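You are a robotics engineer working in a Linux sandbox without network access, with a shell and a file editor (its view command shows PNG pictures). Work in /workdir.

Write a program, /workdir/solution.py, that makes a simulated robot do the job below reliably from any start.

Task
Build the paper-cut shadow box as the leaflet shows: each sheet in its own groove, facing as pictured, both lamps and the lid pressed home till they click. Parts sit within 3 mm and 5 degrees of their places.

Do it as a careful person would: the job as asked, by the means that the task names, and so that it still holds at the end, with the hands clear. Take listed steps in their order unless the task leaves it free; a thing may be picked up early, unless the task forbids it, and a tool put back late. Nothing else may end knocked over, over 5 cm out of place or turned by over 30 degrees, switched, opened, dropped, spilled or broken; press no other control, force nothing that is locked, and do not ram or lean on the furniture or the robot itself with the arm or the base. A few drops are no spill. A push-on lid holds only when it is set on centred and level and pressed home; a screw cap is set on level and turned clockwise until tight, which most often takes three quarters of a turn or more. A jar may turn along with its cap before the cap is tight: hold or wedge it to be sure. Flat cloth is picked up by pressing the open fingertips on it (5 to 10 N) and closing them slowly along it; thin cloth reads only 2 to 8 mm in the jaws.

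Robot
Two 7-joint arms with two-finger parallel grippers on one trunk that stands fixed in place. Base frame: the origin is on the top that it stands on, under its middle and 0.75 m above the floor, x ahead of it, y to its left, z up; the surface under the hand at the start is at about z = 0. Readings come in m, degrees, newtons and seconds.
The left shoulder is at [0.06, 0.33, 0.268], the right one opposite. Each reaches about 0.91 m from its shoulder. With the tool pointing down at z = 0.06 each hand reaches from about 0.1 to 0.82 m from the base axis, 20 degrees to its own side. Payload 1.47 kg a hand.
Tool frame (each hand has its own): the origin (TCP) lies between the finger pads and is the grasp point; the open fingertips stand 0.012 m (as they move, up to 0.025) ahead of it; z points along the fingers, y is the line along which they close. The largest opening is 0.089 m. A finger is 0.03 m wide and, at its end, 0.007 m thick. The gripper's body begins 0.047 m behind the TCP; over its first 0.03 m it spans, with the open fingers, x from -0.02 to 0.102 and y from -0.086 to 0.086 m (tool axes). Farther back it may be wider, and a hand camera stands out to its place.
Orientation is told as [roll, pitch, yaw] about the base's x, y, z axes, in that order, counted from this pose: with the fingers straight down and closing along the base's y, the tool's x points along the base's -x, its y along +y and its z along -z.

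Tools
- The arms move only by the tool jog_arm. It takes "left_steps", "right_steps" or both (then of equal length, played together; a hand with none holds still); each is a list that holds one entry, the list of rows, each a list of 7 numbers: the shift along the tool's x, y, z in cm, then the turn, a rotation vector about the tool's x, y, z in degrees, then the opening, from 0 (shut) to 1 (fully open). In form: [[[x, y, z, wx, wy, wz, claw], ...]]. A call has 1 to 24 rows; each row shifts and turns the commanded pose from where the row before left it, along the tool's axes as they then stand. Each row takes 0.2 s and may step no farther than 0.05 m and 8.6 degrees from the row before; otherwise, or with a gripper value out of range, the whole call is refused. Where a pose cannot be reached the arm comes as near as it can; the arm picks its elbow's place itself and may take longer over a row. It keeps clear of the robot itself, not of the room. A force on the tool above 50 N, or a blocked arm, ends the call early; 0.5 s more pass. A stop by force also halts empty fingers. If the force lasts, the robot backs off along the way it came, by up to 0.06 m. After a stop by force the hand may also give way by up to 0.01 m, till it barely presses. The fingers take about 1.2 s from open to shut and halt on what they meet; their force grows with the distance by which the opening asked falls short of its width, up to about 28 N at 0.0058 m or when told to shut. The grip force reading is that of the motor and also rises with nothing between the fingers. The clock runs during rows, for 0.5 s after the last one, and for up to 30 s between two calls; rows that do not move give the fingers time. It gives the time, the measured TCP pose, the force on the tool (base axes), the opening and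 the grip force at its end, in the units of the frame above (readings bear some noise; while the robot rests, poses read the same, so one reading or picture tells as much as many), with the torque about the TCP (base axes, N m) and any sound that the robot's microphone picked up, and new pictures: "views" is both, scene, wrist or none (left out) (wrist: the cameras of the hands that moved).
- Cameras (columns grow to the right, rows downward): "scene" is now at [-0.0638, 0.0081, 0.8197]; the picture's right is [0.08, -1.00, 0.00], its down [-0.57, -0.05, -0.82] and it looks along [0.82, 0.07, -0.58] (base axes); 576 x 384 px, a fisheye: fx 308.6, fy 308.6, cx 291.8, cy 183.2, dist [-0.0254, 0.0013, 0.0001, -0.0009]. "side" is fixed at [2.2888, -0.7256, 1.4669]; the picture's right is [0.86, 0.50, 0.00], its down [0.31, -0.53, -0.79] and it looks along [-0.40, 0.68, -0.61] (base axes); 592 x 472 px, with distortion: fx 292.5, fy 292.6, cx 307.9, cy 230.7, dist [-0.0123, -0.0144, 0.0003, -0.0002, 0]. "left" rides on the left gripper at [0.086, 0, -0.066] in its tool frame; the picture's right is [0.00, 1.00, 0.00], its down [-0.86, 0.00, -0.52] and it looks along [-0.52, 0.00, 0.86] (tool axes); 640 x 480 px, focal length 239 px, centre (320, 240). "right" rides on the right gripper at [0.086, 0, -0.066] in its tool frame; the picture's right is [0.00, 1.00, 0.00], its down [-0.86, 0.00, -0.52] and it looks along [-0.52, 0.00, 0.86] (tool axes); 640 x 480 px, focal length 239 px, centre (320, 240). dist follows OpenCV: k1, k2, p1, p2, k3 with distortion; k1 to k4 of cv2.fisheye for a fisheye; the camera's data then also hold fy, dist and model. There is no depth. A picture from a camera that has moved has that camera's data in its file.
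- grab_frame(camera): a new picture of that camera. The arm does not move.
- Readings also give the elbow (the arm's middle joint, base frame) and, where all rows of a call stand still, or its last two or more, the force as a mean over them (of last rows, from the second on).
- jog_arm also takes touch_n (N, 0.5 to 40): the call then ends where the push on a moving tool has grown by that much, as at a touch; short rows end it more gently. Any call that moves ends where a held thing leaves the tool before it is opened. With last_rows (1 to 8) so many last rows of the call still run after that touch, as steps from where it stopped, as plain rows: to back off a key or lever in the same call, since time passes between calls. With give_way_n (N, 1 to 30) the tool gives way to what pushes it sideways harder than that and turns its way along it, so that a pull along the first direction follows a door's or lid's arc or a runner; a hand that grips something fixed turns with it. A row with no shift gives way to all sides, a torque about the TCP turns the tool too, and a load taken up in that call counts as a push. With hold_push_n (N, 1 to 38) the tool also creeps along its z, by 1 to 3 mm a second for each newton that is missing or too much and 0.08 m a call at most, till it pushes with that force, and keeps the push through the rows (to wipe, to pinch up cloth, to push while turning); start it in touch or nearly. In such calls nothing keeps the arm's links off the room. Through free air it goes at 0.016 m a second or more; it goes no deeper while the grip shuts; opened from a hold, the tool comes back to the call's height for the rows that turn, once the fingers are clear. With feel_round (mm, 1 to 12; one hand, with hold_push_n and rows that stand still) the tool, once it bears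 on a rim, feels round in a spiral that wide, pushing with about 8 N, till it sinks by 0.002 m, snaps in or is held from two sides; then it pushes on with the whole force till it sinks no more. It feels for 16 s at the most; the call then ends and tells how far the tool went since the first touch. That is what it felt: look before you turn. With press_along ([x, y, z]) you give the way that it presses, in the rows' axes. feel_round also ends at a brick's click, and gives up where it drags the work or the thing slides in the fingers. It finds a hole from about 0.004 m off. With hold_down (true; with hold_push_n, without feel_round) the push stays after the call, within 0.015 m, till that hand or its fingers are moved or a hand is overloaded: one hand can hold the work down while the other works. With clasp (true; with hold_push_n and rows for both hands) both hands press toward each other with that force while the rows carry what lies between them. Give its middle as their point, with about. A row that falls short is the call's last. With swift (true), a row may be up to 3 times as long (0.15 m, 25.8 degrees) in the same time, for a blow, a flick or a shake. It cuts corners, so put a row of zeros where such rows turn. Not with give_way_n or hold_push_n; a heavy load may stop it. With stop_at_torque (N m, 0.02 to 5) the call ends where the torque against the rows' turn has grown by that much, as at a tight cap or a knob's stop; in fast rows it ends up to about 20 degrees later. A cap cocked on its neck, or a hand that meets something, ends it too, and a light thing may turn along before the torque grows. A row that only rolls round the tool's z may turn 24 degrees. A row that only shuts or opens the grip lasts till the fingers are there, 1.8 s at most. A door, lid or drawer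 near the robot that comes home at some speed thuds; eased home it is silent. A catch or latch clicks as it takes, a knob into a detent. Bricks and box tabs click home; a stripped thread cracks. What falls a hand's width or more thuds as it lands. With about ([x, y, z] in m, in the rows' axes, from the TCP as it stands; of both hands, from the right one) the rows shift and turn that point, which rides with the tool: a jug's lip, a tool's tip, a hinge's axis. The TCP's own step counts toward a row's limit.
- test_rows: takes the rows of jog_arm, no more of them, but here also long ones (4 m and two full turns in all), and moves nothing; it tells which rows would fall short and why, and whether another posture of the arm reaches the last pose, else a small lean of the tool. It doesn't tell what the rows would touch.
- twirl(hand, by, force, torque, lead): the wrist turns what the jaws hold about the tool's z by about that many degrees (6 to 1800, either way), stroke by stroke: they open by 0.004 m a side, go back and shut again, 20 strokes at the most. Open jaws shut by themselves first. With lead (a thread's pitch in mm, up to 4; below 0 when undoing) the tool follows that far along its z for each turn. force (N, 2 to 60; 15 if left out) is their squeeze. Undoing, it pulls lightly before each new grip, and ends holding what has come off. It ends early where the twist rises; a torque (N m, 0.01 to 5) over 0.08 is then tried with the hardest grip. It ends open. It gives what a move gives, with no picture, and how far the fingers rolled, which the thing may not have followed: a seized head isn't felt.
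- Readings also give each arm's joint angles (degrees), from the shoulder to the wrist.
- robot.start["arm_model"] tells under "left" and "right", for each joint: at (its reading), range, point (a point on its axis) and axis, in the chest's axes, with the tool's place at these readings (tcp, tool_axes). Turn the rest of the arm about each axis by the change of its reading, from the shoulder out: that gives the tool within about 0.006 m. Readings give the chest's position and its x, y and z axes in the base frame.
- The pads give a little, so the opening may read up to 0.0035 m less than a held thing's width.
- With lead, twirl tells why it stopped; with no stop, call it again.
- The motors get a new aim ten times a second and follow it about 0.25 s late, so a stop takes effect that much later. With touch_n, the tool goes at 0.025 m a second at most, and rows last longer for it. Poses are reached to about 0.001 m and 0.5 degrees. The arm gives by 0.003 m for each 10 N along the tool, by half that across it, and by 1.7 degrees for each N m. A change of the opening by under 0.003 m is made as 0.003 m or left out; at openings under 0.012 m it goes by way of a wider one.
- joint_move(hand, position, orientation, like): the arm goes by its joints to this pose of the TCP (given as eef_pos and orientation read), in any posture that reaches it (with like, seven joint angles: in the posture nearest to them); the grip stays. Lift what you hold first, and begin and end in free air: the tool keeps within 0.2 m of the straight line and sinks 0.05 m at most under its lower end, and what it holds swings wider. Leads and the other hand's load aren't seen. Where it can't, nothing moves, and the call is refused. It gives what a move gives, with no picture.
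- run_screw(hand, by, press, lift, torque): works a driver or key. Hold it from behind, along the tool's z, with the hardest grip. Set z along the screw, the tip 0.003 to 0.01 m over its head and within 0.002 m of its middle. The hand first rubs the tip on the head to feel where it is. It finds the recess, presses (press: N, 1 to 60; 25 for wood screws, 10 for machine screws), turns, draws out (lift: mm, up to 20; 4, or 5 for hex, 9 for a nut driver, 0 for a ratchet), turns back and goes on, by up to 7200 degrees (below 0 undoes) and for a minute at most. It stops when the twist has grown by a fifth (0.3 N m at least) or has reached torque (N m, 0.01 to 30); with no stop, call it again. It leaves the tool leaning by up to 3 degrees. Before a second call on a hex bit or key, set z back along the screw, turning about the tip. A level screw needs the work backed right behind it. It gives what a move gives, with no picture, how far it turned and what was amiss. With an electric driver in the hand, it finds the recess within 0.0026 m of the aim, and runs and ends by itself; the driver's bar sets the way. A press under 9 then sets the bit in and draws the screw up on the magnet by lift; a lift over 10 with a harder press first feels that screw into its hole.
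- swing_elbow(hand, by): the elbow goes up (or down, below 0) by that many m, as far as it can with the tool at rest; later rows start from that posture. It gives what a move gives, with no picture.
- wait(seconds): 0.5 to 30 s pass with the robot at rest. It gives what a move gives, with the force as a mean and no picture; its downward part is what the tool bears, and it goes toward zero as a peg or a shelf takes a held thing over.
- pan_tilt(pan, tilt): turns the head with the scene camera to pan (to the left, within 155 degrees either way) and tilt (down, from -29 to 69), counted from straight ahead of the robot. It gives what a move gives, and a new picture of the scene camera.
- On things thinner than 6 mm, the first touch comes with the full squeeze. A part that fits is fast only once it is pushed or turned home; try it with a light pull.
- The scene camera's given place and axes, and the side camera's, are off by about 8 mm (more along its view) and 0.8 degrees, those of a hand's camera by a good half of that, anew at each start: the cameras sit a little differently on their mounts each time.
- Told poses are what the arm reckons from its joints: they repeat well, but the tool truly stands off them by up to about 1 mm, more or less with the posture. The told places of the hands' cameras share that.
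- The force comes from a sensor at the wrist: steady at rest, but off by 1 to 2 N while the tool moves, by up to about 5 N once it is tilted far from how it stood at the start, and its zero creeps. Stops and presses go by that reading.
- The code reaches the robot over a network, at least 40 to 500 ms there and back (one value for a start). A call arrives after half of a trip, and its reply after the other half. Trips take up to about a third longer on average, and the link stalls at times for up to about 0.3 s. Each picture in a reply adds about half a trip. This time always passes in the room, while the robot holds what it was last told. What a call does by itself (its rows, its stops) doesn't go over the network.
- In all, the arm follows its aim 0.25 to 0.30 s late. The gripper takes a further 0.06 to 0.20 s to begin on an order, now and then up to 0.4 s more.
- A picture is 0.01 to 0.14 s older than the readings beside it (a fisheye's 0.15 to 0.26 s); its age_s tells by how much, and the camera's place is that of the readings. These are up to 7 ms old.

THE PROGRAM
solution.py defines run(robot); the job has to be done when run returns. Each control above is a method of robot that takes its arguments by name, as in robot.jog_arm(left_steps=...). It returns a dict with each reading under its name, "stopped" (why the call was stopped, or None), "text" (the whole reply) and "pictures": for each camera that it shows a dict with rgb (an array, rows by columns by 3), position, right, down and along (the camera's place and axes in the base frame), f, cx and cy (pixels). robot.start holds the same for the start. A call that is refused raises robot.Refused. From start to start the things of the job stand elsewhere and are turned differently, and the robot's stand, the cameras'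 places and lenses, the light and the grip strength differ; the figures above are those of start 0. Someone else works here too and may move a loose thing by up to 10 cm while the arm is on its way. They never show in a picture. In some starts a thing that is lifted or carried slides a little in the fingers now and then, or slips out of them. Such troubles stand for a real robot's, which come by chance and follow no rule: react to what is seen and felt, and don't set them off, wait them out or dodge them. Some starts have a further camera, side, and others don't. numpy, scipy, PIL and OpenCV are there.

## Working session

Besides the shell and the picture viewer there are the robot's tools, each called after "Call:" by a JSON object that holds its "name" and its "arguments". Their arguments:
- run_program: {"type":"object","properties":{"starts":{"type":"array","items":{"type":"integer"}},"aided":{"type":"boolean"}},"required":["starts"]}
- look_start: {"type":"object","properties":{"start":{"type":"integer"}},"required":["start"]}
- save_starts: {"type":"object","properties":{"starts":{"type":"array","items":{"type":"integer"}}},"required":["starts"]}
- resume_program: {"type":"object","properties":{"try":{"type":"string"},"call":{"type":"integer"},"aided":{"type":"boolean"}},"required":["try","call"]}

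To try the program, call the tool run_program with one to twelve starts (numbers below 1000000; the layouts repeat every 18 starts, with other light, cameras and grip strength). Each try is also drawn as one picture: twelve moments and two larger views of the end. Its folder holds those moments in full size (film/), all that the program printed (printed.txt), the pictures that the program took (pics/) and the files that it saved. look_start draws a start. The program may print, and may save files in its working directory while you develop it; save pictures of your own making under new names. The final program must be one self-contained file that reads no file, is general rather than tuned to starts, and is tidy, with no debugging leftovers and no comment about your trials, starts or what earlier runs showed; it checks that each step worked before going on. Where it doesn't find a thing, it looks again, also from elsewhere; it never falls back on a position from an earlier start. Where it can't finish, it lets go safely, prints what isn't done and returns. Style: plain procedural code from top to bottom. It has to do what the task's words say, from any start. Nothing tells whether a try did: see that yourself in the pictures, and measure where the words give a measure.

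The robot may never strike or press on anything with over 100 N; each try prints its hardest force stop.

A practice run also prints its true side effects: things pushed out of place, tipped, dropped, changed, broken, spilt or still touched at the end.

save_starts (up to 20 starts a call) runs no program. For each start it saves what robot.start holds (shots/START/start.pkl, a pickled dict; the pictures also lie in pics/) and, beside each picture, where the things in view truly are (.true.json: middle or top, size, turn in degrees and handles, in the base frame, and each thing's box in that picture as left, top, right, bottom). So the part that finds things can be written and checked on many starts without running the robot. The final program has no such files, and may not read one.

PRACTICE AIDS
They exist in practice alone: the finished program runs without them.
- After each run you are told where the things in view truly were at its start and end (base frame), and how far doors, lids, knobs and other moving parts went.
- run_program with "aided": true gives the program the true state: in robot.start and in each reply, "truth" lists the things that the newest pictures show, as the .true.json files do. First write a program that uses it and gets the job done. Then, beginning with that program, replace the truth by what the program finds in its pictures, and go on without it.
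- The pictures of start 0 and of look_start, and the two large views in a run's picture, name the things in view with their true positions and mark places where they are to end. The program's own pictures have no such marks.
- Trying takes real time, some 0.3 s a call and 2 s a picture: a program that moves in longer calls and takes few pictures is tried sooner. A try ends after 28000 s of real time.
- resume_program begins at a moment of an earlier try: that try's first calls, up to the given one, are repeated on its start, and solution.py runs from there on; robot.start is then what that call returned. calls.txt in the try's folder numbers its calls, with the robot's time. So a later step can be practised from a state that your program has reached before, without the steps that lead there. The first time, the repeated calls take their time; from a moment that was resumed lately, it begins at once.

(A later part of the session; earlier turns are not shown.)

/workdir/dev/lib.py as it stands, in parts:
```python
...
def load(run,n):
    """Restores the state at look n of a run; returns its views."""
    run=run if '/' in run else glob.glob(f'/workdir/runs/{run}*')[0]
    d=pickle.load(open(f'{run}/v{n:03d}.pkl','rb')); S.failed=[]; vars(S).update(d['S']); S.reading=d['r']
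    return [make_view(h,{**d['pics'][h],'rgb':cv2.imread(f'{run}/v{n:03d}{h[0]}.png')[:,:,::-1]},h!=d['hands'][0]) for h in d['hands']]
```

View /workdir/runs/044_start146/film.png

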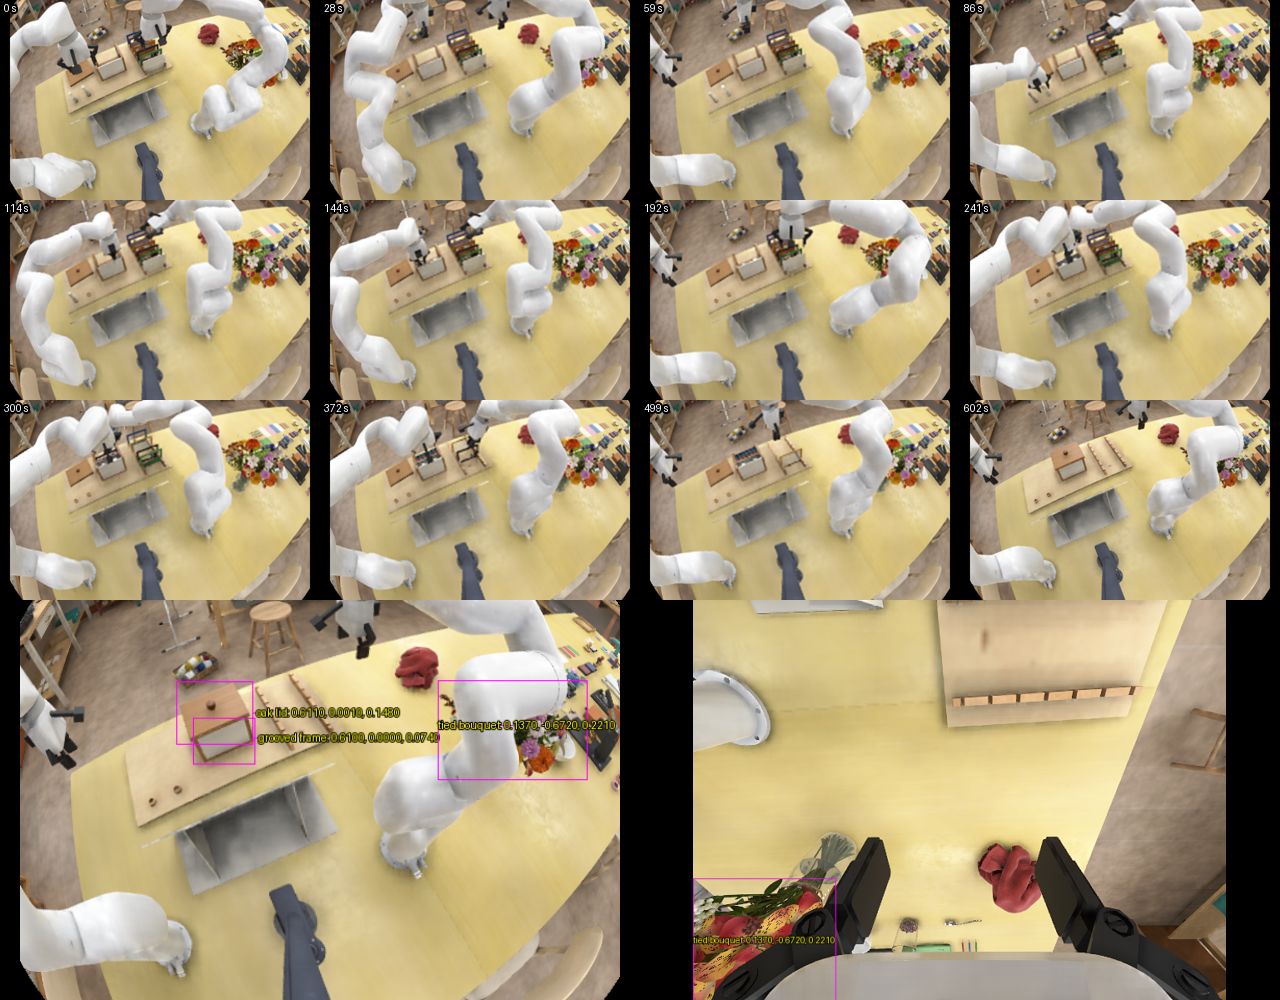

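```bash
cd /workdir; sed -n 330,1000p solution.py
```

```text
def begin(robot):
    S.robot, S.reading, S.snaps = robot, robot.start, 0
    S.things, S.stores, S.held, S.done, S.failed = {}, {}, {}, [], []
    S.aim = {hand: tcp(hand) for hand in HANDS}
    S.claw = {hand: min(1.0, opening(hand) / FULL_OPENING) for hand in HANDS}
    S.mount, S.arm = {}, {}
    for hand in HANDS:
        S.mount[hand] = inv(tcp(hand)) @ told_camera(robot.start["pictures"][hand])
        arm = robot.start["arm_model"][hand]
        chest = np.array(robot.start["chest position"])
        joints = 1000 * (chest + arm["point"])
        end = shift(1000 * (chest + arm["tcp"])) @ turned_to(arm["tool_axes"])
        wrist = apply(inv(end), joints[5])
        S.arm[hand] = SimpleNamespace(
            joints=joints, axes=np.array(arm["axis"]), angles=np.array(arm["at"]), end=end,
            limits=np.array(arm["range"]), shoulder=joints[1], offset=norm(wrist[:2]),
            length=-wrist[2], span=norm(joints[3] - joints[1]) + norm(joints[5] - joints[3]))


def told_camera(picture):
    return shift(1000 * np.array(picture["position"])) @ turned_to(
        [picture["right"], picture["down"], picture["along"]])


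def tcp(hand):
    roll, pitch, yaw = S.reading[hand + "_orientation"]
    return (shift(1000 * np.array(S.reading[hand + "_eef_pos"])) @ turn(0, 0, yaw)
            @ turn(0, pitch, 0) @ turn(roll, 0, 0) @ tool(0))


def opening(hand):
    return 1000 * S.reading[hand + "_opening"]


def spare_reach(hand, pose):
    arm = S.arm[hand]
    x, y, z = apply(inv(pose), arm.shoulder)
    return arm.span - np.hypot(np.hypot(x, y) - arm.offset, z + arm.length)


def within_reach(hand, pose, pivot=None, spare=12, axis=None):
    """The pose, tipped toward the shoulder about the pivot as far as the arm needs."""
    pivot = pose[:3, 3] if pivot is None else pivot
    inward = np.cross((0, 0, 1), S.arm[hand].shoulder - pivot)
    axis = inward / norm(inward) if axis is None else axis * np.sign(axis @ inward)
    for angle in np.arange(0, 50, 0.25):
        tipped = shift(pivot) @ turn(angle * axis) @ shift(-pivot) @ pose
        if spare_reach(hand, tipped) >= spare:
            return tipped
    raise Blocked(f"the {hand} arm cannot reach that far")


def easy_yaw(hand, point, yaw):
    """The nearest yaw at which the wrist is well short of its stop, so that the elbow stays in."""
    x, y = point[:2] - S.arm[hand].shoulder[:2]
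    bearing = np.degrees(np.arctan2(y, x))
    return bearing + np.clip((yaw - bearing) % 360, 35, 325)


def posture(hand, pose):
    """The joint angles for a pose with the elbow upright, or None if there are no easy ones."""
    arm = S.arm[hand]
    x, y, _ = apply(pose, (0, 0, -arm.length)) - arm.shoulder
    angles = np.array([np.degrees(np.arctan2(y, x)) * arm.axes[0, 2], 10, 0, 100, 0, 85, 0])
    for _ in range(25):
        link, lines = np.eye(4), []
        for point, axis, change in zip(arm.joints, arm.axes, angles - arm.angles):
            lines.append((apply(link, point), link[:3, :3] @ axis))
            link = link @ shift(point) @ turn(change * axis) @ shift(-point)
        end = link @ arm.end
        miss = np.r_[(pose - end)[:3, 3], 5 * untwist(pose @ inv(end))[3:]]
        if norm(miss) < 1:
            angles = wrap(angles)
            easy = (angles > arm.limits[:, 0] + 2) & (angles < arm.limits[:, 1] - 2)
            return angles if easy.all() and angles[5] > 15 and angles[3] > 15 else None
        slopes = np.array([np.r_[np.radians(np.cross(axis, end[:3, 3] - point)), 5 * axis]
                           for point, axis in lines])
        slopes[2] = 0
        step = slopes @ np.linalg.solve(slopes.T @ slopes + 0.01 * np.eye(6), miss)
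        angles = angles + step * min(1, 25 / abs(step[:6]).max())
    return None


def straight_rows(start, goal, step):
    way = untwist(inv(start) @ goal)
    count = int(max(norm(way[:3]) / step, norm(way[3:]) / 8)) + 1
    return [untwist(inv(twist(way * i / count)) @ twist(way * (i + 1) / count)) / (10, 10, 10, 1, 1, 1)
            for i in range(count)]


def rows_through(hand, goals, step):
    rows, start = [], S.aim[hand]
    for goal in goals:
        way = untwist(inv(start) @ goal)
        stages = int(norm(way[3:]) / 30) + 1
        between = [within_reach(hand, start @ twist(way * i / stages)) for i in range(1, stages)]
        for pose in between + [goal]:
            rows += straight_rows(start, pose, step)
            start = pose
    return rows


def note(reading):
    """Takes in a reply and checks that what was held still is. Tells why the call was stopped."""
    S.reading = reading
    S.snaps += any(word in reading["text"].partition("heard:")[2] for word in ("snap", "click"))
    for hand, (name, grip, width) in S.held.items():
        S.things[name] = tcp(hand) @ grip
        if opening(hand) < width / 2:
            del S.held[hand]
            S.aim = {hand: tcp(hand) for hand in HANDS}
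            raise Lost(name)
    return reading["stopped"]


def cut_short(stopped):
    """Whether a call met nothing and was only ended by word of a slip, which may come a call late."""
    if "left the tool" not in (stopped or ""):
        return False
    S.aim = {hand: tcp(hand) for hand in HANDS}
    note(S.robot.wait(seconds=0.5))
    return True


def jog(rows, **options):
    """Plays rows (a list for each hand) and tells why the call was stopped, if it was."""
    steps = {hand + "_steps": [[[*map(float, row), S.claw[hand]] for row in hand_rows]]
             for hand, hand_rows in rows.items()}
    return note(S.robot.jog_arm(**steps, **options))


def move(hand, *goals, step=40, touch=None):
    """Moves the TCP through the poses; tells whether it got there without being stopped."""
    rows = rows_through(hand, goals, step)
    options = {"touch_n": touch} if touch else {}
    stopped = None
    while rows and not stopped:
        stopped = jog({hand: rows[:24]}, **options)
        rows = rows[24:]
    if cut_short(stopped):
        return move(hand, *goals, step=step, touch=touch)
    miss = untwist(inv(goals[-1]) @ tcp(hand))
    if stopped or norm(miss[:3]) > 2.5 or norm(miss[3:]) > 1:
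        S.aim[hand] = tcp(hand)
    else:
        S.aim[hand] = goals[-1] @ twist(0.3 * miss)
    return not stopped


def travel(hand, *goals, step=40):
    """A move through free air, which has to arrive."""
    for _ in range(3):
        if not move(hand, *goals, step=step):
            raise Blocked(f"the {hand} arm was stopped on its way")
        miss = untwist(inv(goals[-1]) @ tcp(hand))
        if norm(miss[:3]) < 2.5 and norm(miss[3:]) < 1:
            return
        goals = goals[-1:]
    if norm(miss[:3]) > 15:
        raise Blocked(f"the {hand} arm does not get there")


def above(hand, pose, height):
    return within_reach(hand, raised(pose, height - pose[2, 3])) if pose[2, 3] < height else pose


def upright(hand, pose):
    return within_reach(hand, shift(pose[:3, 3]) @ tool(heading(pose) + 180))


def swing(hand, goal):
    """Goes by the joints to a pose high above the table, or nearly so, with the elbow upright."""
    for pose in [within_reach(hand, end @ turn(0, 0, spin))
                 for end in (goal, upright(hand, goal)) for spin in (0, 16, -16)]:
        angles = posture(hand, pose)
        if angles is None:
            continue
        orientation = Rotation.from_matrix((pose @ tool(0))[:3, :3]).as_euler("xyz", degrees=True)
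        try:
            reading = S.robot.joint_move(hand=hand, position=(pose[:3, 3] / 1000).tolist(),
                                         orientation=orientation.tolist(), like=angles.tolist())
        except S.robot.Refused:
            continue
        stopped = note(reading)
        if cut_short(stopped):
            return swing(hand, goal)
        if stopped:
            raise Blocked(f"the {hand} arm was stopped on its way")
        S.aim[hand] = tcp(hand)
        return
    raise Blocked(f"the {hand} arm finds no way there")


def go_over(hand, goal, height=HIGH, wide=1.0):
    """Up to that height, across, and down to the goal. Wide turns are made high up, by the joints."""
    angles, now = posture(hand, above(hand, goal, height)), S.reading[hand + "_joint angles"]
    if angles is None or (abs(angles - now) / (60, 60, 45, 80, 75, 60, 100)).max() > wide:
        height = max(height, HIGH)
        start = above(hand, S.aim[hand], height)
        travel(hand, start, upright(hand, start))
        swing(hand, above(hand, goal, height))
    travel(hand, above(hand, S.aim[hand], height), above(hand, goal, height), goal)


def park(hand):
    side = 1 if hand == "left" else -1
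    go_over(hand, shift(480, 370 * side, HIGH) @ tool(90 * side))


def set_fingers(hand, width):
    claw = float(np.clip(width / FULL_OPENING, 0, 1))
    if claw != S.claw[hand]:
        S.claw[hand] = claw
        jog({hand: [np.zeros(6)]})


# ---------------------------------------------------------------- seeing

# How far a fit may shift and turn a thing, along and about its own axes (if held, the tool's).
STANDING = (20, 20, 2, 0.3, 0.3, 10)
LYING = (20, 20, 10, 5, 5, 10)
SLOTTED = (1.5, 6, 0.5, 0.3, 1.5, 1.5)
LOOSE = (10, 10, 10, 8, 8, 8)
IN_GROOVE = (0.3, 0.5, 1, 0.5, 0.1, 0.1)
IN_HAND = (8, 0.5, 8, 0.15, 8, 0.3)
FAIR, SURE = 0.6, 0.8  # the share of a thing's edges that a fit finds
DIRECTIONS = 12
TINT = 60


def look(*hands):
    """A view from each hand's camera. The first hand's readings are the ones that count."""
    jog({hand: [np.zeros(6)] for hand in hands}, views="wrist")
    return [make_view(hand, S.reading["pictures"][hand], hand != hands[0]) for hand in hands]


def make_view(hand, picture, other=False):
    view = SimpleNamespace(
        hand=hand, tcp=tcp(hand), nudge=np.zeros(6),
        f=picture["f"], centre=np.array([picture["cx"], picture["cy"]]) - 0.5,
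        give=np.repeat((1.5, 0.3) if other else (0.2, 0.05), 3),
        hands=[(tcp(h), hand_boxes(opening(h))[int(h == hand):]) for h in HANDS])
    return showing(view, picture["rgb"])


def showing(view, image):
    image = cv2.GaussianBlur(np.float32(image), (0, 0), 0.5)
    dx, dy = (np.atleast_3d(cv2.Sobel(image, -1, *order, scale=1 / 8)) for order in ((1, 0), (0, 1)))
    return SimpleNamespace(**{**vars(view), "image": image, "dx": dx, "dy": dy, "maps": None})


def colour_gap(a, b):
    gap = np.log(np.add(a, 15) / np.add(b, 15))
    return norm(gap - 0.7 * gap.mean(-1, keepdims=True), axis=-1)


def tinted(view, known):
    """The view with a picture that is bright only where it shows that colour."""
    return showing(view, TINT * np.exp(-(colour_gap(view.image, known) / 0.35) ** 2))


def camera(view):
    return view.tcp @ S.mount[view.hand] @ twist(view.nudge)


def pixels(view, seen):
    return view.f * seen[..., :2] / np.maximum(seen[..., 2:], 1) + view.centre


def sample(image, spots):
    spots = spots.astype(np.float32)
    return np.atleast_3d(cv2.remap(image, spots[..., 0], spots[..., 1], cv2.INTER_CUBIC,
                                   borderMode=cv2.BORDER_REPLICATE))


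def in_sight(view, points, things):
    eye = camera(view)
    seen = apply(inv(eye), points)
    shown = (seen[:, 2] > 20) & (abs(pixels(view, seen) - view.centre) < view.centre - 4).all(1)
    shown[shown] = ~hidden(eye[:3, 3], points[shown], view.hands + bodies_of(things))
    return shown


def seen_at(view, points, things):
    """What the picture shows at those of the points that are in sight."""
    if not len(points):
        return points
    shown = sample(view.image, pixels(view, apply(inv(camera(view)), points))[None])[0]
    return shown[in_sight(view, points, things)]


def visible_edges(view, name, things):
    edges = outline(name, (inv(things[name]) @ camera(view))[:3, 3])
    others = {thing: pose for thing, pose in things.items() if thing != name or name not in SHEETS}
    return edges[in_sight(view, apply(things[name], edges[:, :3]), others)]


def nearest_edges(view, spots, normals, width):
    """Along each normal, the distance to the likeliest picture edge, and its strength."""
    steps = np.arange(-width - 0.5, width + 0.75, 0.5)
    probes = spots[:, None] + steps[:, None] * normals[:, None]
    dx, dy = sample(view.dx, probes), sample(view.dy, probes)
    nx, ny = normals.T[:, :, None, None]
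    across, along = norm(dx * nx + dy * ny, axis=2), norm(dx * ny - dy * nx, axis=2)
    before, middle, after = across[:, :-2], across[:, 1:-1], across[:, 2:]
    peak = (middle >= before) & (middle > after) & (middle > 3) & (middle > 2 * along[:, 1:-1])
    merit = peak * np.sqrt(middle) * np.exp(-(steps[1:-1] / width) ** 2)
    best = np.arange(len(spots)), merit.argmax(1)
    bend = np.minimum(before[best] - 2 * middle[best] + after[best], -1e-6)
    distance = steps[1:-1][best[1]] + np.clip((before[best] - after[best]) / bend, -1, 1) / 4
    return distance, middle[best] * peak[best]


def edge_errors(view, pose, pivot, edges, width):
    """The edges' errors in pixels, their weights, and how the errors change with a twist of the
    thing (about the pivot) and of the camera."""
    relative = inv(camera(view)) @ pose
    seen = apply(relative, edges[:, :3])
    spots = pixels(view, seen)
    tangents = pixels(view, apply(relative, edges[:, :3] + 0.1 * edges[:, 3:6])) - spots
    normals = tangents[:, ::-1] * (-1, 1) / (norm(tangents, axis=1, keepdims=True) + 1e-9)
    distance, strength = nearest_edges(view, spots, normals, width)
    slope = np.c_[normals, -(normals * seen[:, :2]).sum(1) / seen[:, 2]] * view.f / seen[:, 2:]
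    own, lever = slope @ (relative @ pivot)[:3, :3], apply(inv(pivot), edges[:, :3])
    return (-distance, np.minimum(strength / 10, 1), np.c_[own, np.radians(np.cross(lever, own))],
            -np.c_[slope, np.radians(np.cross(seen, slope))])


def edges_found(view, name, things):
    """For each of a thing's edge samples in sight, whether the picture has an edge there."""
    edges = visible_edges(view, name, things)
    if not len(edges):
        return np.zeros(0, bool)
    error, weight, _, _ = edge_errors(view, things[name], np.eye(4), edges, 1.5)
    return (weight > 0) & (abs(error) < 1)


def fit(views, guesses, widths=(5, 3, 2, 1.5), calibrate=False):
    """Fits things, given as {name: (pose, give)}, to the views' edges. Returns their poses and
    the share of their edges that was found. With calibrate, the camera's mount is fitted too."""
    names = list(guesses)
    things = {**S.things, **{name: pose for name, (pose, _) in guesses.items()}}
    give = np.concatenate([g for _, g in guesses.values()] + [view.give for view in views]
                          + [np.repeat((8, 1.0), 3)])
    moved = np.concatenate([np.zeros(6 * len(names))] + [view.nudge for view in views] + [np.zeros(6)])
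    pivots = {name: np.eye(4) for name in names}
    pivots.update({name: inv(grip) for name, grip, _ in S.held.values()})
    for width in widths:
        blocks, weights, errors, hits = [np.zeros((0, len(give)))], [[]], [[]], []
< truncated lines 352-365 >
...        errors.append(error)
        slopes, weight, error = np.vstack(blocks), np.concatenate(weights), np.concatenate(errors)
        step = np.zeros(len(give))
        for softness in (width, width / 2, width / 3, width / 4, width / 4):
            trust = weight / (1 + ((error + slopes @ step) / max(softness, 0.5)) ** 2)
            step = -np.linalg.solve(slopes.T @ (slopes * trust[:, None]) + np.diag(give ** -2.0),
                                    slopes.T @ (trust * error) + moved / give ** 2)
        moved += step
        steps = step.reshape(-1, 6)
        for name, change in zip(names, steps):
            things[name] = things[name] @ pivots[name] @ twist(change) @ inv(pivots[name])
        for view, change in zip(views, steps[len(names):]):
            view.nudge = view.nudge + change
        if calibrate:
            S.mount[views[0].hand] = S.mount[views[0].hand] @ twist(steps[-1])
    return {name: things[name] for name in names}, sum(hits) / max(len(hits), 30)


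def fit_one(views, name, pose, give, widths=(5, 3, 2, 1.5)):
    """Fits one thing and leaves the views as they were. Returns its pose and the share found."""
    copies = [SimpleNamespace(**vars(view)) for view in views]
    poses, share = fit(copies, {name: (pose, give)}, widths)
    return poses[name], share


def edge_maps(view):
    """For each direction, how near each pixel is to an edge that runs that way, less the mean
    over all directions, so that clutter earns nothing."""
    if view.maps is None:
        strongest = (view.dx ** 2 + view.dy ** 2).argmax(2)[..., None]
        dx, dy = (np.take_along_axis(d, strongest, 2)[..., 0] for d in (view.dx, view.dy))
        edges = cv2.Canny(np.int16(8 * dx), np.int16(8 * dy), 24, 48, L2gradient=True) > 0
        direction = np.degrees(np.arctan2(dy, dx)) + 90
        maps = []
        for angle in np.arange(DIRECTIONS) * 180 / DIRECTIONS:
            runs = edges & (abs(wrap(direction - angle, 180)) < 14)
            distance = cv2.distanceTransform(np.uint8(~runs), cv2.DIST_L2, 3)
            maps.append(np.exp(-(np.minimum(distance, 20) / 4) ** 2))
        view.maps = np.pad(np.int8(127 * (maps - np.mean(maps, 0))), ((0, 0), (1, 1), (1, 1)))
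    return view.maps


def rate(view, edges, poses):
    """For each of many poses, how well the edges lie on the picture's edges."""
    relative = np.float32(inv(camera(view)) @ poses)
    axes = relative[:, :3, :3]
    x, y, z = np.moveaxis(axes @ np.float32(edges[:, :3].T) + relative[:, :3, 3:], 1, 0)
    tx, ty, tz = np.moveaxis(axes @ np.float32(edges[:, 3:6].T), 1, 0)
    z = np.maximum(z, 1)
    maps = edge_maps(view)
    direction = np.rint(np.arctan2(ty * z - y * tz, tx * z - x * tz) * (DIRECTIONS / np.pi))
    column = np.clip(view.f * x / z + np.float32(view.centre[0] + 1.5), 0, maps.shape[2] - 1)
    row = np.clip(view.f * y / z + np.float32(view.centre[1] + 1.5), 0, maps.shape[1] - 1)
    return maps[direction.astype(int) % DIRECTIONS, row.astype(int), column.astype(int)].mean(1)


def spread(about, reach, spin, pitch=6):
    """Batches of level poses within reach (mm) and spin (degrees) of a pose."""
    across = np.arange(-(min(reach, 50) // pitch), min(reach, 50) // pitch + 1) * pitch
    offsets = np.array([shift(x, y, 0) for x in across for y in across])
    centres = np.arange(-np.ceil(reach / 100 - 0.5), np.ceil(reach / 100 - 0.5) + 1) * 100
    return (offsets @ shift(x, y, 0) @ level(about) @ turn(0, 0, yaw) for x in centres
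            for y in centres for yaw in np.arange(-(spin // 6), spin // 6 + 1) * 6)


def slides(hand):
    """Batches of the poses to which the held thing may have slid between the fingers."""
    offsets = np.array([shift(x, 0, z) for x in range(-18, 19, 3) for z in range(-18, 19, 3)])
    return [tcp(hand) @ offsets @ turn(0, angle, 0) @ S.held[hand][1] for angle in range(-24, 25, 3)]


def search(views, name, batches, give, keep=6):
    """Fits that start from the likeliest of many poses, the best fit first. The poses of a batch
    lie so close together that they show the same edges."""
    poses, scores = [], []
    for batch in batches:
        rating = np.zeros(len(batch))
        for view in views:
            edges = visible_edges(view, name, {name: batch[len(batch) // 2]})
            edges = edges[edges[:, 6] == 0]
            if len(edges) >= 20:
                rating += rate(view, edges[::len(edges) // 70 + 1], batch) * len(edges) ** 0.25
        best = np.argsort(-rating)[:3]
        poses += list(batch[best])
        scores += list(rating[best])
    picks = []
    for i in np.argsort(scores)[::-1]:
        gaps = [untwist(inv(pose) @ poses[i]) for pose in picks]
        if all(norm(gap[:3]) > 8 or norm(gap[3:]) > 8 for gap in gaps):
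            picks.append(poses[i])
        if len(picks) == keep:
            break
    fits = [fit_one(views, name, pose, give, (7, 5, 3, 2, 1.5)) for pose in picks]
    return sorted(fits, key=lambda found: -found[1])


def segments(view):
    """The picture's longer straight edges, each as its two ends."""
    found = cv2.createLineSegmentDetector().detect(np.uint8(2 * view.image))[0]
    return [] if found is None else [ends for ends in found.reshape(-1, 2, 2) if norm(ends[0] - ends[1]) > 20]


def loose_lines(views, region):
    """Lines in space near a place that all views show and that belong to no known thing."""
    unit, heights = line((0, 0, 0), (0, 1, 0), step=0.1), np.arange(0, 265, 4.0)
    lines, scores = [], []
    for view in views:
        eye = camera(view)
        for ends in segments(view):
            rays = np.c_[(ends - view.centre) / view.f, (1, 1)] @ eye[:3, :3].T
            a, b = (eye[:3, 3] + np.outer((heights - eye[2, 3]) / min(ray[2], -1e-3), ray) for ray in rays)
            a, b = np.repeat(a, len(heights), 0), np.tile(b, (len(heights), 1))
            length = norm(b - a, axis=1)
            near = (length > 30) & (length < 190) & (depth_in((a + b) / 2, [region]) > 0)
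            if near.any():
                spans = np.tile(np.eye(4), (near.sum(), 1, 1))
                spans[:, :3, 1], spans[:, :3, 3] = (b - a)[near], a[near]
                rating = sum(rate(other, unit, spans) for other in views if other is not view)
                lines.append((a[near][rating.argmax()], b[near][rating.argmax()]))
                scores.append(rating.max() * length[near][rating.argmax()] ** 0.3)
    lines = np.reshape(lines, (-1, 2, 3))[np.argsort(scores)[::-1]]
    return lines[depth_in(lines.mean(1), bodies_of(S.things)) < -3][:120]


def rectangles(views, lines, width, height):
    """The likeliest rectangles with a side on one of the lines; each lies across its x axis."""
    corners = np.array([(0, -1, -1), (0, 1, -1), (0, 1, 1), (0, -1, 1)]) * (0, width / 2, height / 2)
    rim = np.vstack([line(corners[i - 1], corners[i], step=12) for i in range(4)])
    swings = np.array([turn(0, angle, 0) for angle in range(0, 360, 4)])
    found = []
    for a, b in lines:
        along, length = (b - a) / norm(b - a), norm(b - a)
        start = shift(a) @ turn(Rotation.align_vectors(along, (0, 1, 0))[0].as_rotvec(degrees=True))
        poses = np.vstack([start @ swings @ shift(0, y, other / 2) @ turn(quarter, 0, 0)
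                           for side, other, quarter in ((width, height, 0), (height, width, 90))
                           for y in (side / 2, length / 2, length - side / 2)])
        rating = sum(rate(view, rim, poses) for view in views)
        found += [(rating[i], poses[i]) for i in np.argsort(-rating)[:3]]
    picks = []
    for _, pose in sorted(found, key=lambda entry: -entry[0]):
        if all(norm((pose - pick)[:3, 3]) > 5 or abs(pose[:3, 0] @ pick[:3, 0]) < 0.995 for pick in picks):
            picks.append(pose)
    return picks[:14]


# ---------------------------------------------------------------- finding the things

MIDDLE = (570, 0, 70)  # of the table's part in front of the robot


def vantage(hand, target, yaw, lean, distance):
    """A pose from which the hand's camera has the target in plain view."""
    pose = (shift(target) @ tool(easy_yaw(hand, target, yaw), lean) @ turn(0, -15, 0)
            @ shift(0, 0, -distance) @ turn(0, 15, 0) @ inv(shift(CAMERA)))
    return within_reach(hand, pose, np.array(target))


def place(name, pose):
    """Notes where a thing is; the parts in the frame go with it."""
    S.things[name] = pose
    if name == "frame":
        S.things.update({part: pose @ HOMES[part] for part in S.done})
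    for hand, (held, _, width) in S.held.items():
        if held == name:
            S.held[hand] = name, inv(tcp(hand)) @ pose, width


def spot(views, name, give, batches=None):
    """Finds a thing where it was or, if it was moved, nearby."""
    pose, share = fit_one(views, name, S.things[name], give)
    if share < SURE:
        for near, better in search(views, name, batches or spread(S.things[name], 130, 24), give):
            if better > share + 0.07:
                pose, share = near, better
    if share < FAIR:
        raise Lost(name)
    place(name, pose)


def seek(hand, name, about, reach, spin, give):
    """Searches widely for a thing, from one place after another, and confirms it from a second."""
    target = (*about[:2, 3], 70)
    yaws = (0, 90, 180) if hand == "left" else (-90, -180, 0)
    candidate = None
    for distance, yaw in [(distance, yaw) for distance in (440, 360) for yaw in yaws]:
        go_over(hand, vantage(hand, target, yaw, 0, distance))
        views = look(hand)
        pose, share = search(views, name, spread(about, reach, spin), give, 10)[0]
        if share > SURE or share > FAIR and candidate is not None and norm(
                (pose - candidate)[:3, 3]) < 15:
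            return place(name, pose)
        candidate = pose if share > FAIR else candidate
    raise Trouble(f"the {name} is nowhere to be seen")


def calibrate(hand, attitudes):
    """Looks at the frame from several sides to find how the camera sits on the hand."""
    for _ in range(4):
        views, seen = [], []
        for yaw, lean in attitudes:
            go_over(hand, vantage(hand, apply(S.things["frame"], (0, 0, 70)), yaw, lean, 340))
            view, = look(hand)
            pose, share = search([view], "frame", spread(S.things["frame"], 130, 24), LYING)[0]
            if share > FAIR:
                place("frame", level(pose))
                views.append(view)
                seen.append(pose)
        if len(views) < 4:
            continue
        for view, pose in zip(views, seen):
            view.nudge = untwist(inv(camera(view)) @ S.things["frame"] @ inv(pose) @ camera(view))
        mount = S.mount[hand]
        poses, share = fit(views, {"frame": (S.things["frame"], LYING)}, (3, 3, 3, 2, 2, 1.5, 1.5), True)
        if share > SURE and max(norm(view.nudge[:3]) for view in views) < 1:
            place("frame", poses["frame"])
            return views
        S.mount[hand] = mount
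    raise Trouble("the pictures of the frame do not agree")


def rack_slots():
    return [S.things["rack"] @ shift(x, 0, 0) for x in SLOTS]


def find_sheets(views):
    """Finds the rack and tells its sheets apart by their colours."""
    frame = S.things["frame"]
    rack, share = search(views[:2], "filled rack", spread(frame @ shift(0, -250, 0), 130, 24), STANDING)[0]
    if share < FAIR:
        seek("right", "filled rack", frame, 350, 90, STANDING)
        rack, views = S.things.pop("filled rack"), look("right")
    rack, _ = fit_one(views, "filled rack", rack, STANDING)
    place("rack", rack)
    slots = rack_slots()
    border = [(0, y, SHEET_HEIGHT - 5) for y in range(-60, 61, 5)]
    colours = [np.median(np.vstack([seen_at(view, apply(slot, border), {"frame": frame})
                                    for view in views]), 0) for slot in slots]
    gaps = [[colour_gap(seen, known) ** 2 for seen in colours] for known, _ in SHEETS.values()]
    for name, slot in zip(SHEETS, linear_sum_assignment(gaps)[1]):
        place(name, slots[slot])


def vacant(name, pose):
    """Whether a part would be clear of the other things there."""
    return depth_in(apply(pose, MODELS[name].boxes[-1].mean(0)), bodies_of(S.things, name)) < -8


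def find_lamps(views):
    """Finds both lamps; the one that is easier to get is taken first."""
    about = S.things["rack"] @ shift(-90, 450, 0)
    found = search(views, LAMPS[0], spread(about, 150, 0, 4), STANDING, 16)
    for name in LAMPS:
        lamps = [pose for pose, share in found if share > FAIR and vacant(name, pose)]
        place(name, lamps[0] if lamps else about)
        if not lamps:
            find_again("left", name)
    lamps = sorted((S.things[name] for name in LAMPS), key=lambda lamp: (slant(lamp) > 45, lamp[1, 3]))
    S.things.update(zip(LAMPS, lamps))


def survey():
    for hand in HANDS:
        set_fingers(hand, FULL_OPENING)
    park("right")
    seek("left", "frame", shift(*MIDDLE[:2], 12), 250, 180, LYING)
    left = calibrate("left", ((0, -20), (45, 15), (120, 0), (180, 20), (270, 10)))
    go_over("left", vantage("left", apply(S.things["frame"], (-100, 200, 50)), 150, 10, 340))
    left += look("left")
    park("left")
    right = calibrate("right", ((-10, -10), (-60, 35), (-120, 0), (-180, 15), (-90, 10)))
    go_over("right", vantage("right", apply(S.things["frame"], (0, -250, 50)), -90, 10, 340))
    find_sheets(look("right") + right[::-1])
    seek("left", "lid", S.things["frame"] @ shift(0, 250, 0), 250, 90, LYING)
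    place("lid", fit_one(left, "lid", S.things["lid"], LYING)[0])
    find_lamps(left[-3:])


def look_round(hand, about):
    """Views of a place from four sides, with the other hand out of the way."""
    park(OTHER[hand])
    set_fingers(hand, FULL_OPENING)
    views = []
    for yaw in (0, 90, 180, 270) if hand == "left" else (0, -90, -180, -270):
        pose = shift(*about[:2], 300) @ tool(easy_yaw(hand, about, yaw)) @ shift(80, 0, 0)
        go_over(hand, within_reach(hand, pose, np.array([*about[:2], 150])))
        views += look(hand)
    return views


def evidence(views, tints, name, pose):
    """How much the pictures speak for a sheet at that pose: by its edges, and by its colour."""
    card, window = (apply(pose, points) for points in sheet_points(name))
    by_edges = by_colour = 0
    if np.sum(depth_in(card, bodies_of(S.things) + surroundings(LEAFLET)) > 2) > 2:
        return -np.inf, -np.inf
    for view, tint in zip(views, tints):
        by_edges += np.sum(edges_found(view, name, {**S.things, name: pose}) - 0.5)
        eye = (inv(pose) @ camera(view))[:3, 3]
        on_card, in_window = (seen_at(tint, points, S.things) / TINT for points in (card, window))
        by_colour += abs(eye[0]) / norm(eye) * (np.sum(on_card - 0.25) - np.sum(in_window) / 2)
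    return by_edges, by_colour


def merit(views, tints, name, pose):
    by_edges, by_colour = evidence(views, tints, name, pose)
    return by_edges + min(by_colour, 2 * by_edges) if by_edges > 28 and by_colour > 1 else 0
```

```bash
cd /workdir; cat dev/hooks.py; ls runs | awk -F_ '{print $1}' | uniq -c | tail -22; python - <<'E'
import pickle,glob
f=sorted(glob.glob('runs/042_*/v020.pkl'))[0]
d=pickle.load(open(f,'rb'))
print(f,type(d)); 
print(d.keys() if hasattr(d,'keys') else len(d))
E
```

```text
# ======== development hooks
import pickle as _pk, time as _tm, traceback as _tb
np.set_printoptions(precision=1,suppress=True,linewidth=220)
_D=SimpleNamespace(n=0,truth={},calls=0)
def _short(n): return n.split()[0]
def _log(*a): print(f"[{S.reading['clock']:.0f}]",*a)
def _state():
    return {k:v for k,v in vars(S).items() if k not in('robot','reading')}
_look=look
def look(*hands):
    v=_look(*hands); _D.n+=1
    for h in hands: cv2.imwrite(f'v{_D.n:03d}{h[0]}.png',S.reading['pictures'][h]['rgb'][:,:,::-1])
    _pk.dump({'hands':hands,'r':{k:x for k,x in S.reading.items() if k!='pictures'},'pics':{h:{k:x for k,x in S.reading['pictures'][h].items() if k!='rgb'} for h in hands},'S':_state()},open(f'v{_D.n:03d}.pkl','wb'))
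    return v
_spot=spot
def spot(views,name,*a,**k):
    b=S.things[name]; t=_tm.process_time(); ok=False
    try: _spot(views,name,*a,**k); ok=True
    except Lost: pass
    sh={name:np.array([fit_one(vv,name,S.things[name],(.01,)*6,(1.5,1.5))[1] for vv in [views]+[[v] for v in views]*(len(views)>1)])}
    _log(f'  v{_D.n} spot',_short(name),ok,(100*sh[name]).round(),'moved',untwist(inv(b)@S.things[name]),f'{_tm.process_time()-t:.1f}s')
    if not ok: raise Lost(name)
_inspect=inspect
def inspect(hand,*w):
    v=_inspect(hand,*w); n=S.held[hand][0]
    _log('  rel home',untwist(inv(S.things['frame']@HOMES[n])@S.things[n]),'frame',untwist(S.things['frame'])); return v
_jog=jog
def jog(rows,**o):
    r=_jog(rows,**o); h=list(rows)[0]; _D.calls+=1
    ex=[l[:16] if 'as much as was asked' in l else l[:150] for l in S.reading['text'].split('\n') if not l.startswith(('left_','right_','clock','chest','head','left joints','right joints')) and 'picture' not in l and l.strip()]
    if r or ex or 'hold_push_n' in o: _log('  jog',h[0],o,tcp(h)[:3,3],'F',S.reading[h+'_ft_force'],'T',S.reading[h+'_wrist_torque'],'op',round(opening(h),1),ex)
    return r
def _wrap(fn):
    f=globals()[fn]
    def g(*a,**k):
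        _log(fn,*[x for x in a if isinstance(x,str)])
        try: return f(*a,**k)
        except Trouble as e: _log('  TROUBLE in',fn,':',e); raise
    globals()[fn]=g
for _f in ('fetch_lamp','fetch_sheet','fetch_lid','insert_lamp','insert_sheet','insert_lid','seek','find_again','stand_up','make_room','set_aside','check_window'): _wrap(_f)
_cal=calibrate
def calibrate(hand,*a):
    m=S.mount[hand]; v=_cal(hand,*a); _log('calibrated',hand,untwist(inv(m)@S.mount[hand]),'nudges',np.array([norm(x.nudge[:3]) for x in v]),'frame',untwist(S.things['frame'])); return v
_survey=survey
def survey():
    _survey()
    for n,p in S.things.items(): _log('  ',n,untwist(p))
def _truth(tag=''):
    for t in S.reading.get('truth') or []: _D.truth[t['name']+(str(round(t['centre'][1],2)) if 'lamp' in t['name'] else '')]=t
def _postmortem():
    try:
        _log('post: tcp',*[tcp(h)[:3,3] for h in HANDS],{h:v[0] for h,v in S.held.items()})
        S.robot.wait(seconds=1); look('right','left')
        if S.held: return
        F=S.things['frame']
        for h in HANDS: set_fingers(h,FULL_OPENING); park(h)
        for h,y,yaw,lean in (('right',-130,-90,5),('right',-130,-20,20),('left',130,90,5),('left',130,180,20)):
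            go_over(h,vantage(h,apply(F,(0,y,50)),yaw,lean,340)); look(h); _truth()
            if lean==20: park(h)
        for t in _D.truth.values():
            if t['tilt']>1: _log('  TILTED',t['name'],t['centre'],t['yaw'],t['tilt'],t['foot_top_z'])
    except Exception: _tb.print_exc()
_run=run
def run(robot):
    import builtins,io,sys
    keep=io.StringIO(); old=sys.stdout; sys.stdout=keep
    try: _run(robot)
    except BaseException: _tb.print_exc(file=keep)
    finally: sys.stdout=old
    open('log.txt','w').write(keep.getvalue()); print(keep.getvalue().strip().split('\n')[-1][:150])
_swing=swing
def swing(hand,goal):
    a=np.round(S.reading[hand+'_joint angles']); _swing(hand,goal); b=np.round(S.reading[hand+'_joint angles'])
    ex=[l[:150] for l in S.reading['text'].split('\n') if not l.startswith(('left_','right_','clock','chest','head','left joints','right joints')) and l.strip()]
    _log('  swing',hand,hand in S.held and 'NOTE held',a,'->',b,untwist(inv(goal)@tcp(hand)).round(),ex)

_fa=find_again
def find_again(hand,name):
    _D.lost=getattr(_D,'lost',0)+1
    try: _fa(hand,name); _log('  NOTE found',name,'in frame axes',untwist(inv(S.things['rack' if name in SHEETS else 'frame'])@S.things[name]).round(),f'v{_D.n}',_terr(name))
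    except Lost: _log('  NOTE not found',_terr(name)); raise
def _terr(name):
    t=_D.last.get(name.split()[0].replace('gold','gold-edged'))
    return t and (t['centre'],t['tilt'],'err',(apply(S.things[name],(0,0,55))-1000*np.array(t['centre'])).round())
_D.last={}; _D.el={}
_note=note
def note(r):
    for t in r.get('truth') or []: _D.last[t['name'].split()[0]]=t
    for h in HANDS:
        if 'leant' in r['text'] and h=='right': _log('NOTE leant',r['right_joint angles'],r['right_elbow'])
        e=1000*np.array(r[h+'_elbow']); _D.el[h]=max(_D.el.get(h,0),abs(e[1]))
    return _note(r)
_plan=plan
def plan(hand,name,*a):
    t=_tm.process_time(); w,goal=_plan(hand,name,*a); _log('  NOTE plan',name[:5],w.risk,apply(w.grasp,(0,0,25)).round()[1:],f'scoop{w.width}' if len(w.poses)>1 else 'plain',round(180-slant(S.things[name]@w.poses[0])),round(180-slant(goal@w.grasp)),'goal',untwist(inv(S.things['rack'])@goal).round(),f'{_tm.process_time()-t:.0f}s'); return w,goal
import resource as _rs
_run2=run
def run(robot):
    _run2(robot); open('log.txt','a').write(f'rss {_rs.getrusage(0).ru_maxrss//1024} cpu {_tm.process_time():.0f} el {[round(x) for x in _D.el.values()]} t {S.reading["clock"]:.0f}\n')

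_bn=bring_near
def bring_near():
    if better_place() is not None: _log('NOTE bring_near',round(leeway(S.things['frame'])),untwist(better_place()))
    _bn()
_begin=begin
class _Spy:
    def __init__(s,r): s.r=r
    def __getattr__(s,k): return getattr(s.r,k)
    def joint_move(s,**k):
        try: return s.r.joint_move(**k)
        except s.r.Refused as e: _log('  NOTE refused',k['hand'],str(e)[:200]); raise
def begin(robot): _begin(robot); S.robot=_Spy(robot)
      1 023
      8 024
      8 025
      7 026
      2 027
      2 028
      2 029
      6 030
      8 031
      8 032
      8 033
      8 034
      1 035
      8 036
      8 037
      6 038
      6 039
      5 040
      4 041
      5 042
      8 043
      8 044
runs/042_start16/v020.pkl <class 'dict'>
dict_keys(['hands', 'r', 'pics', 'S'])
```

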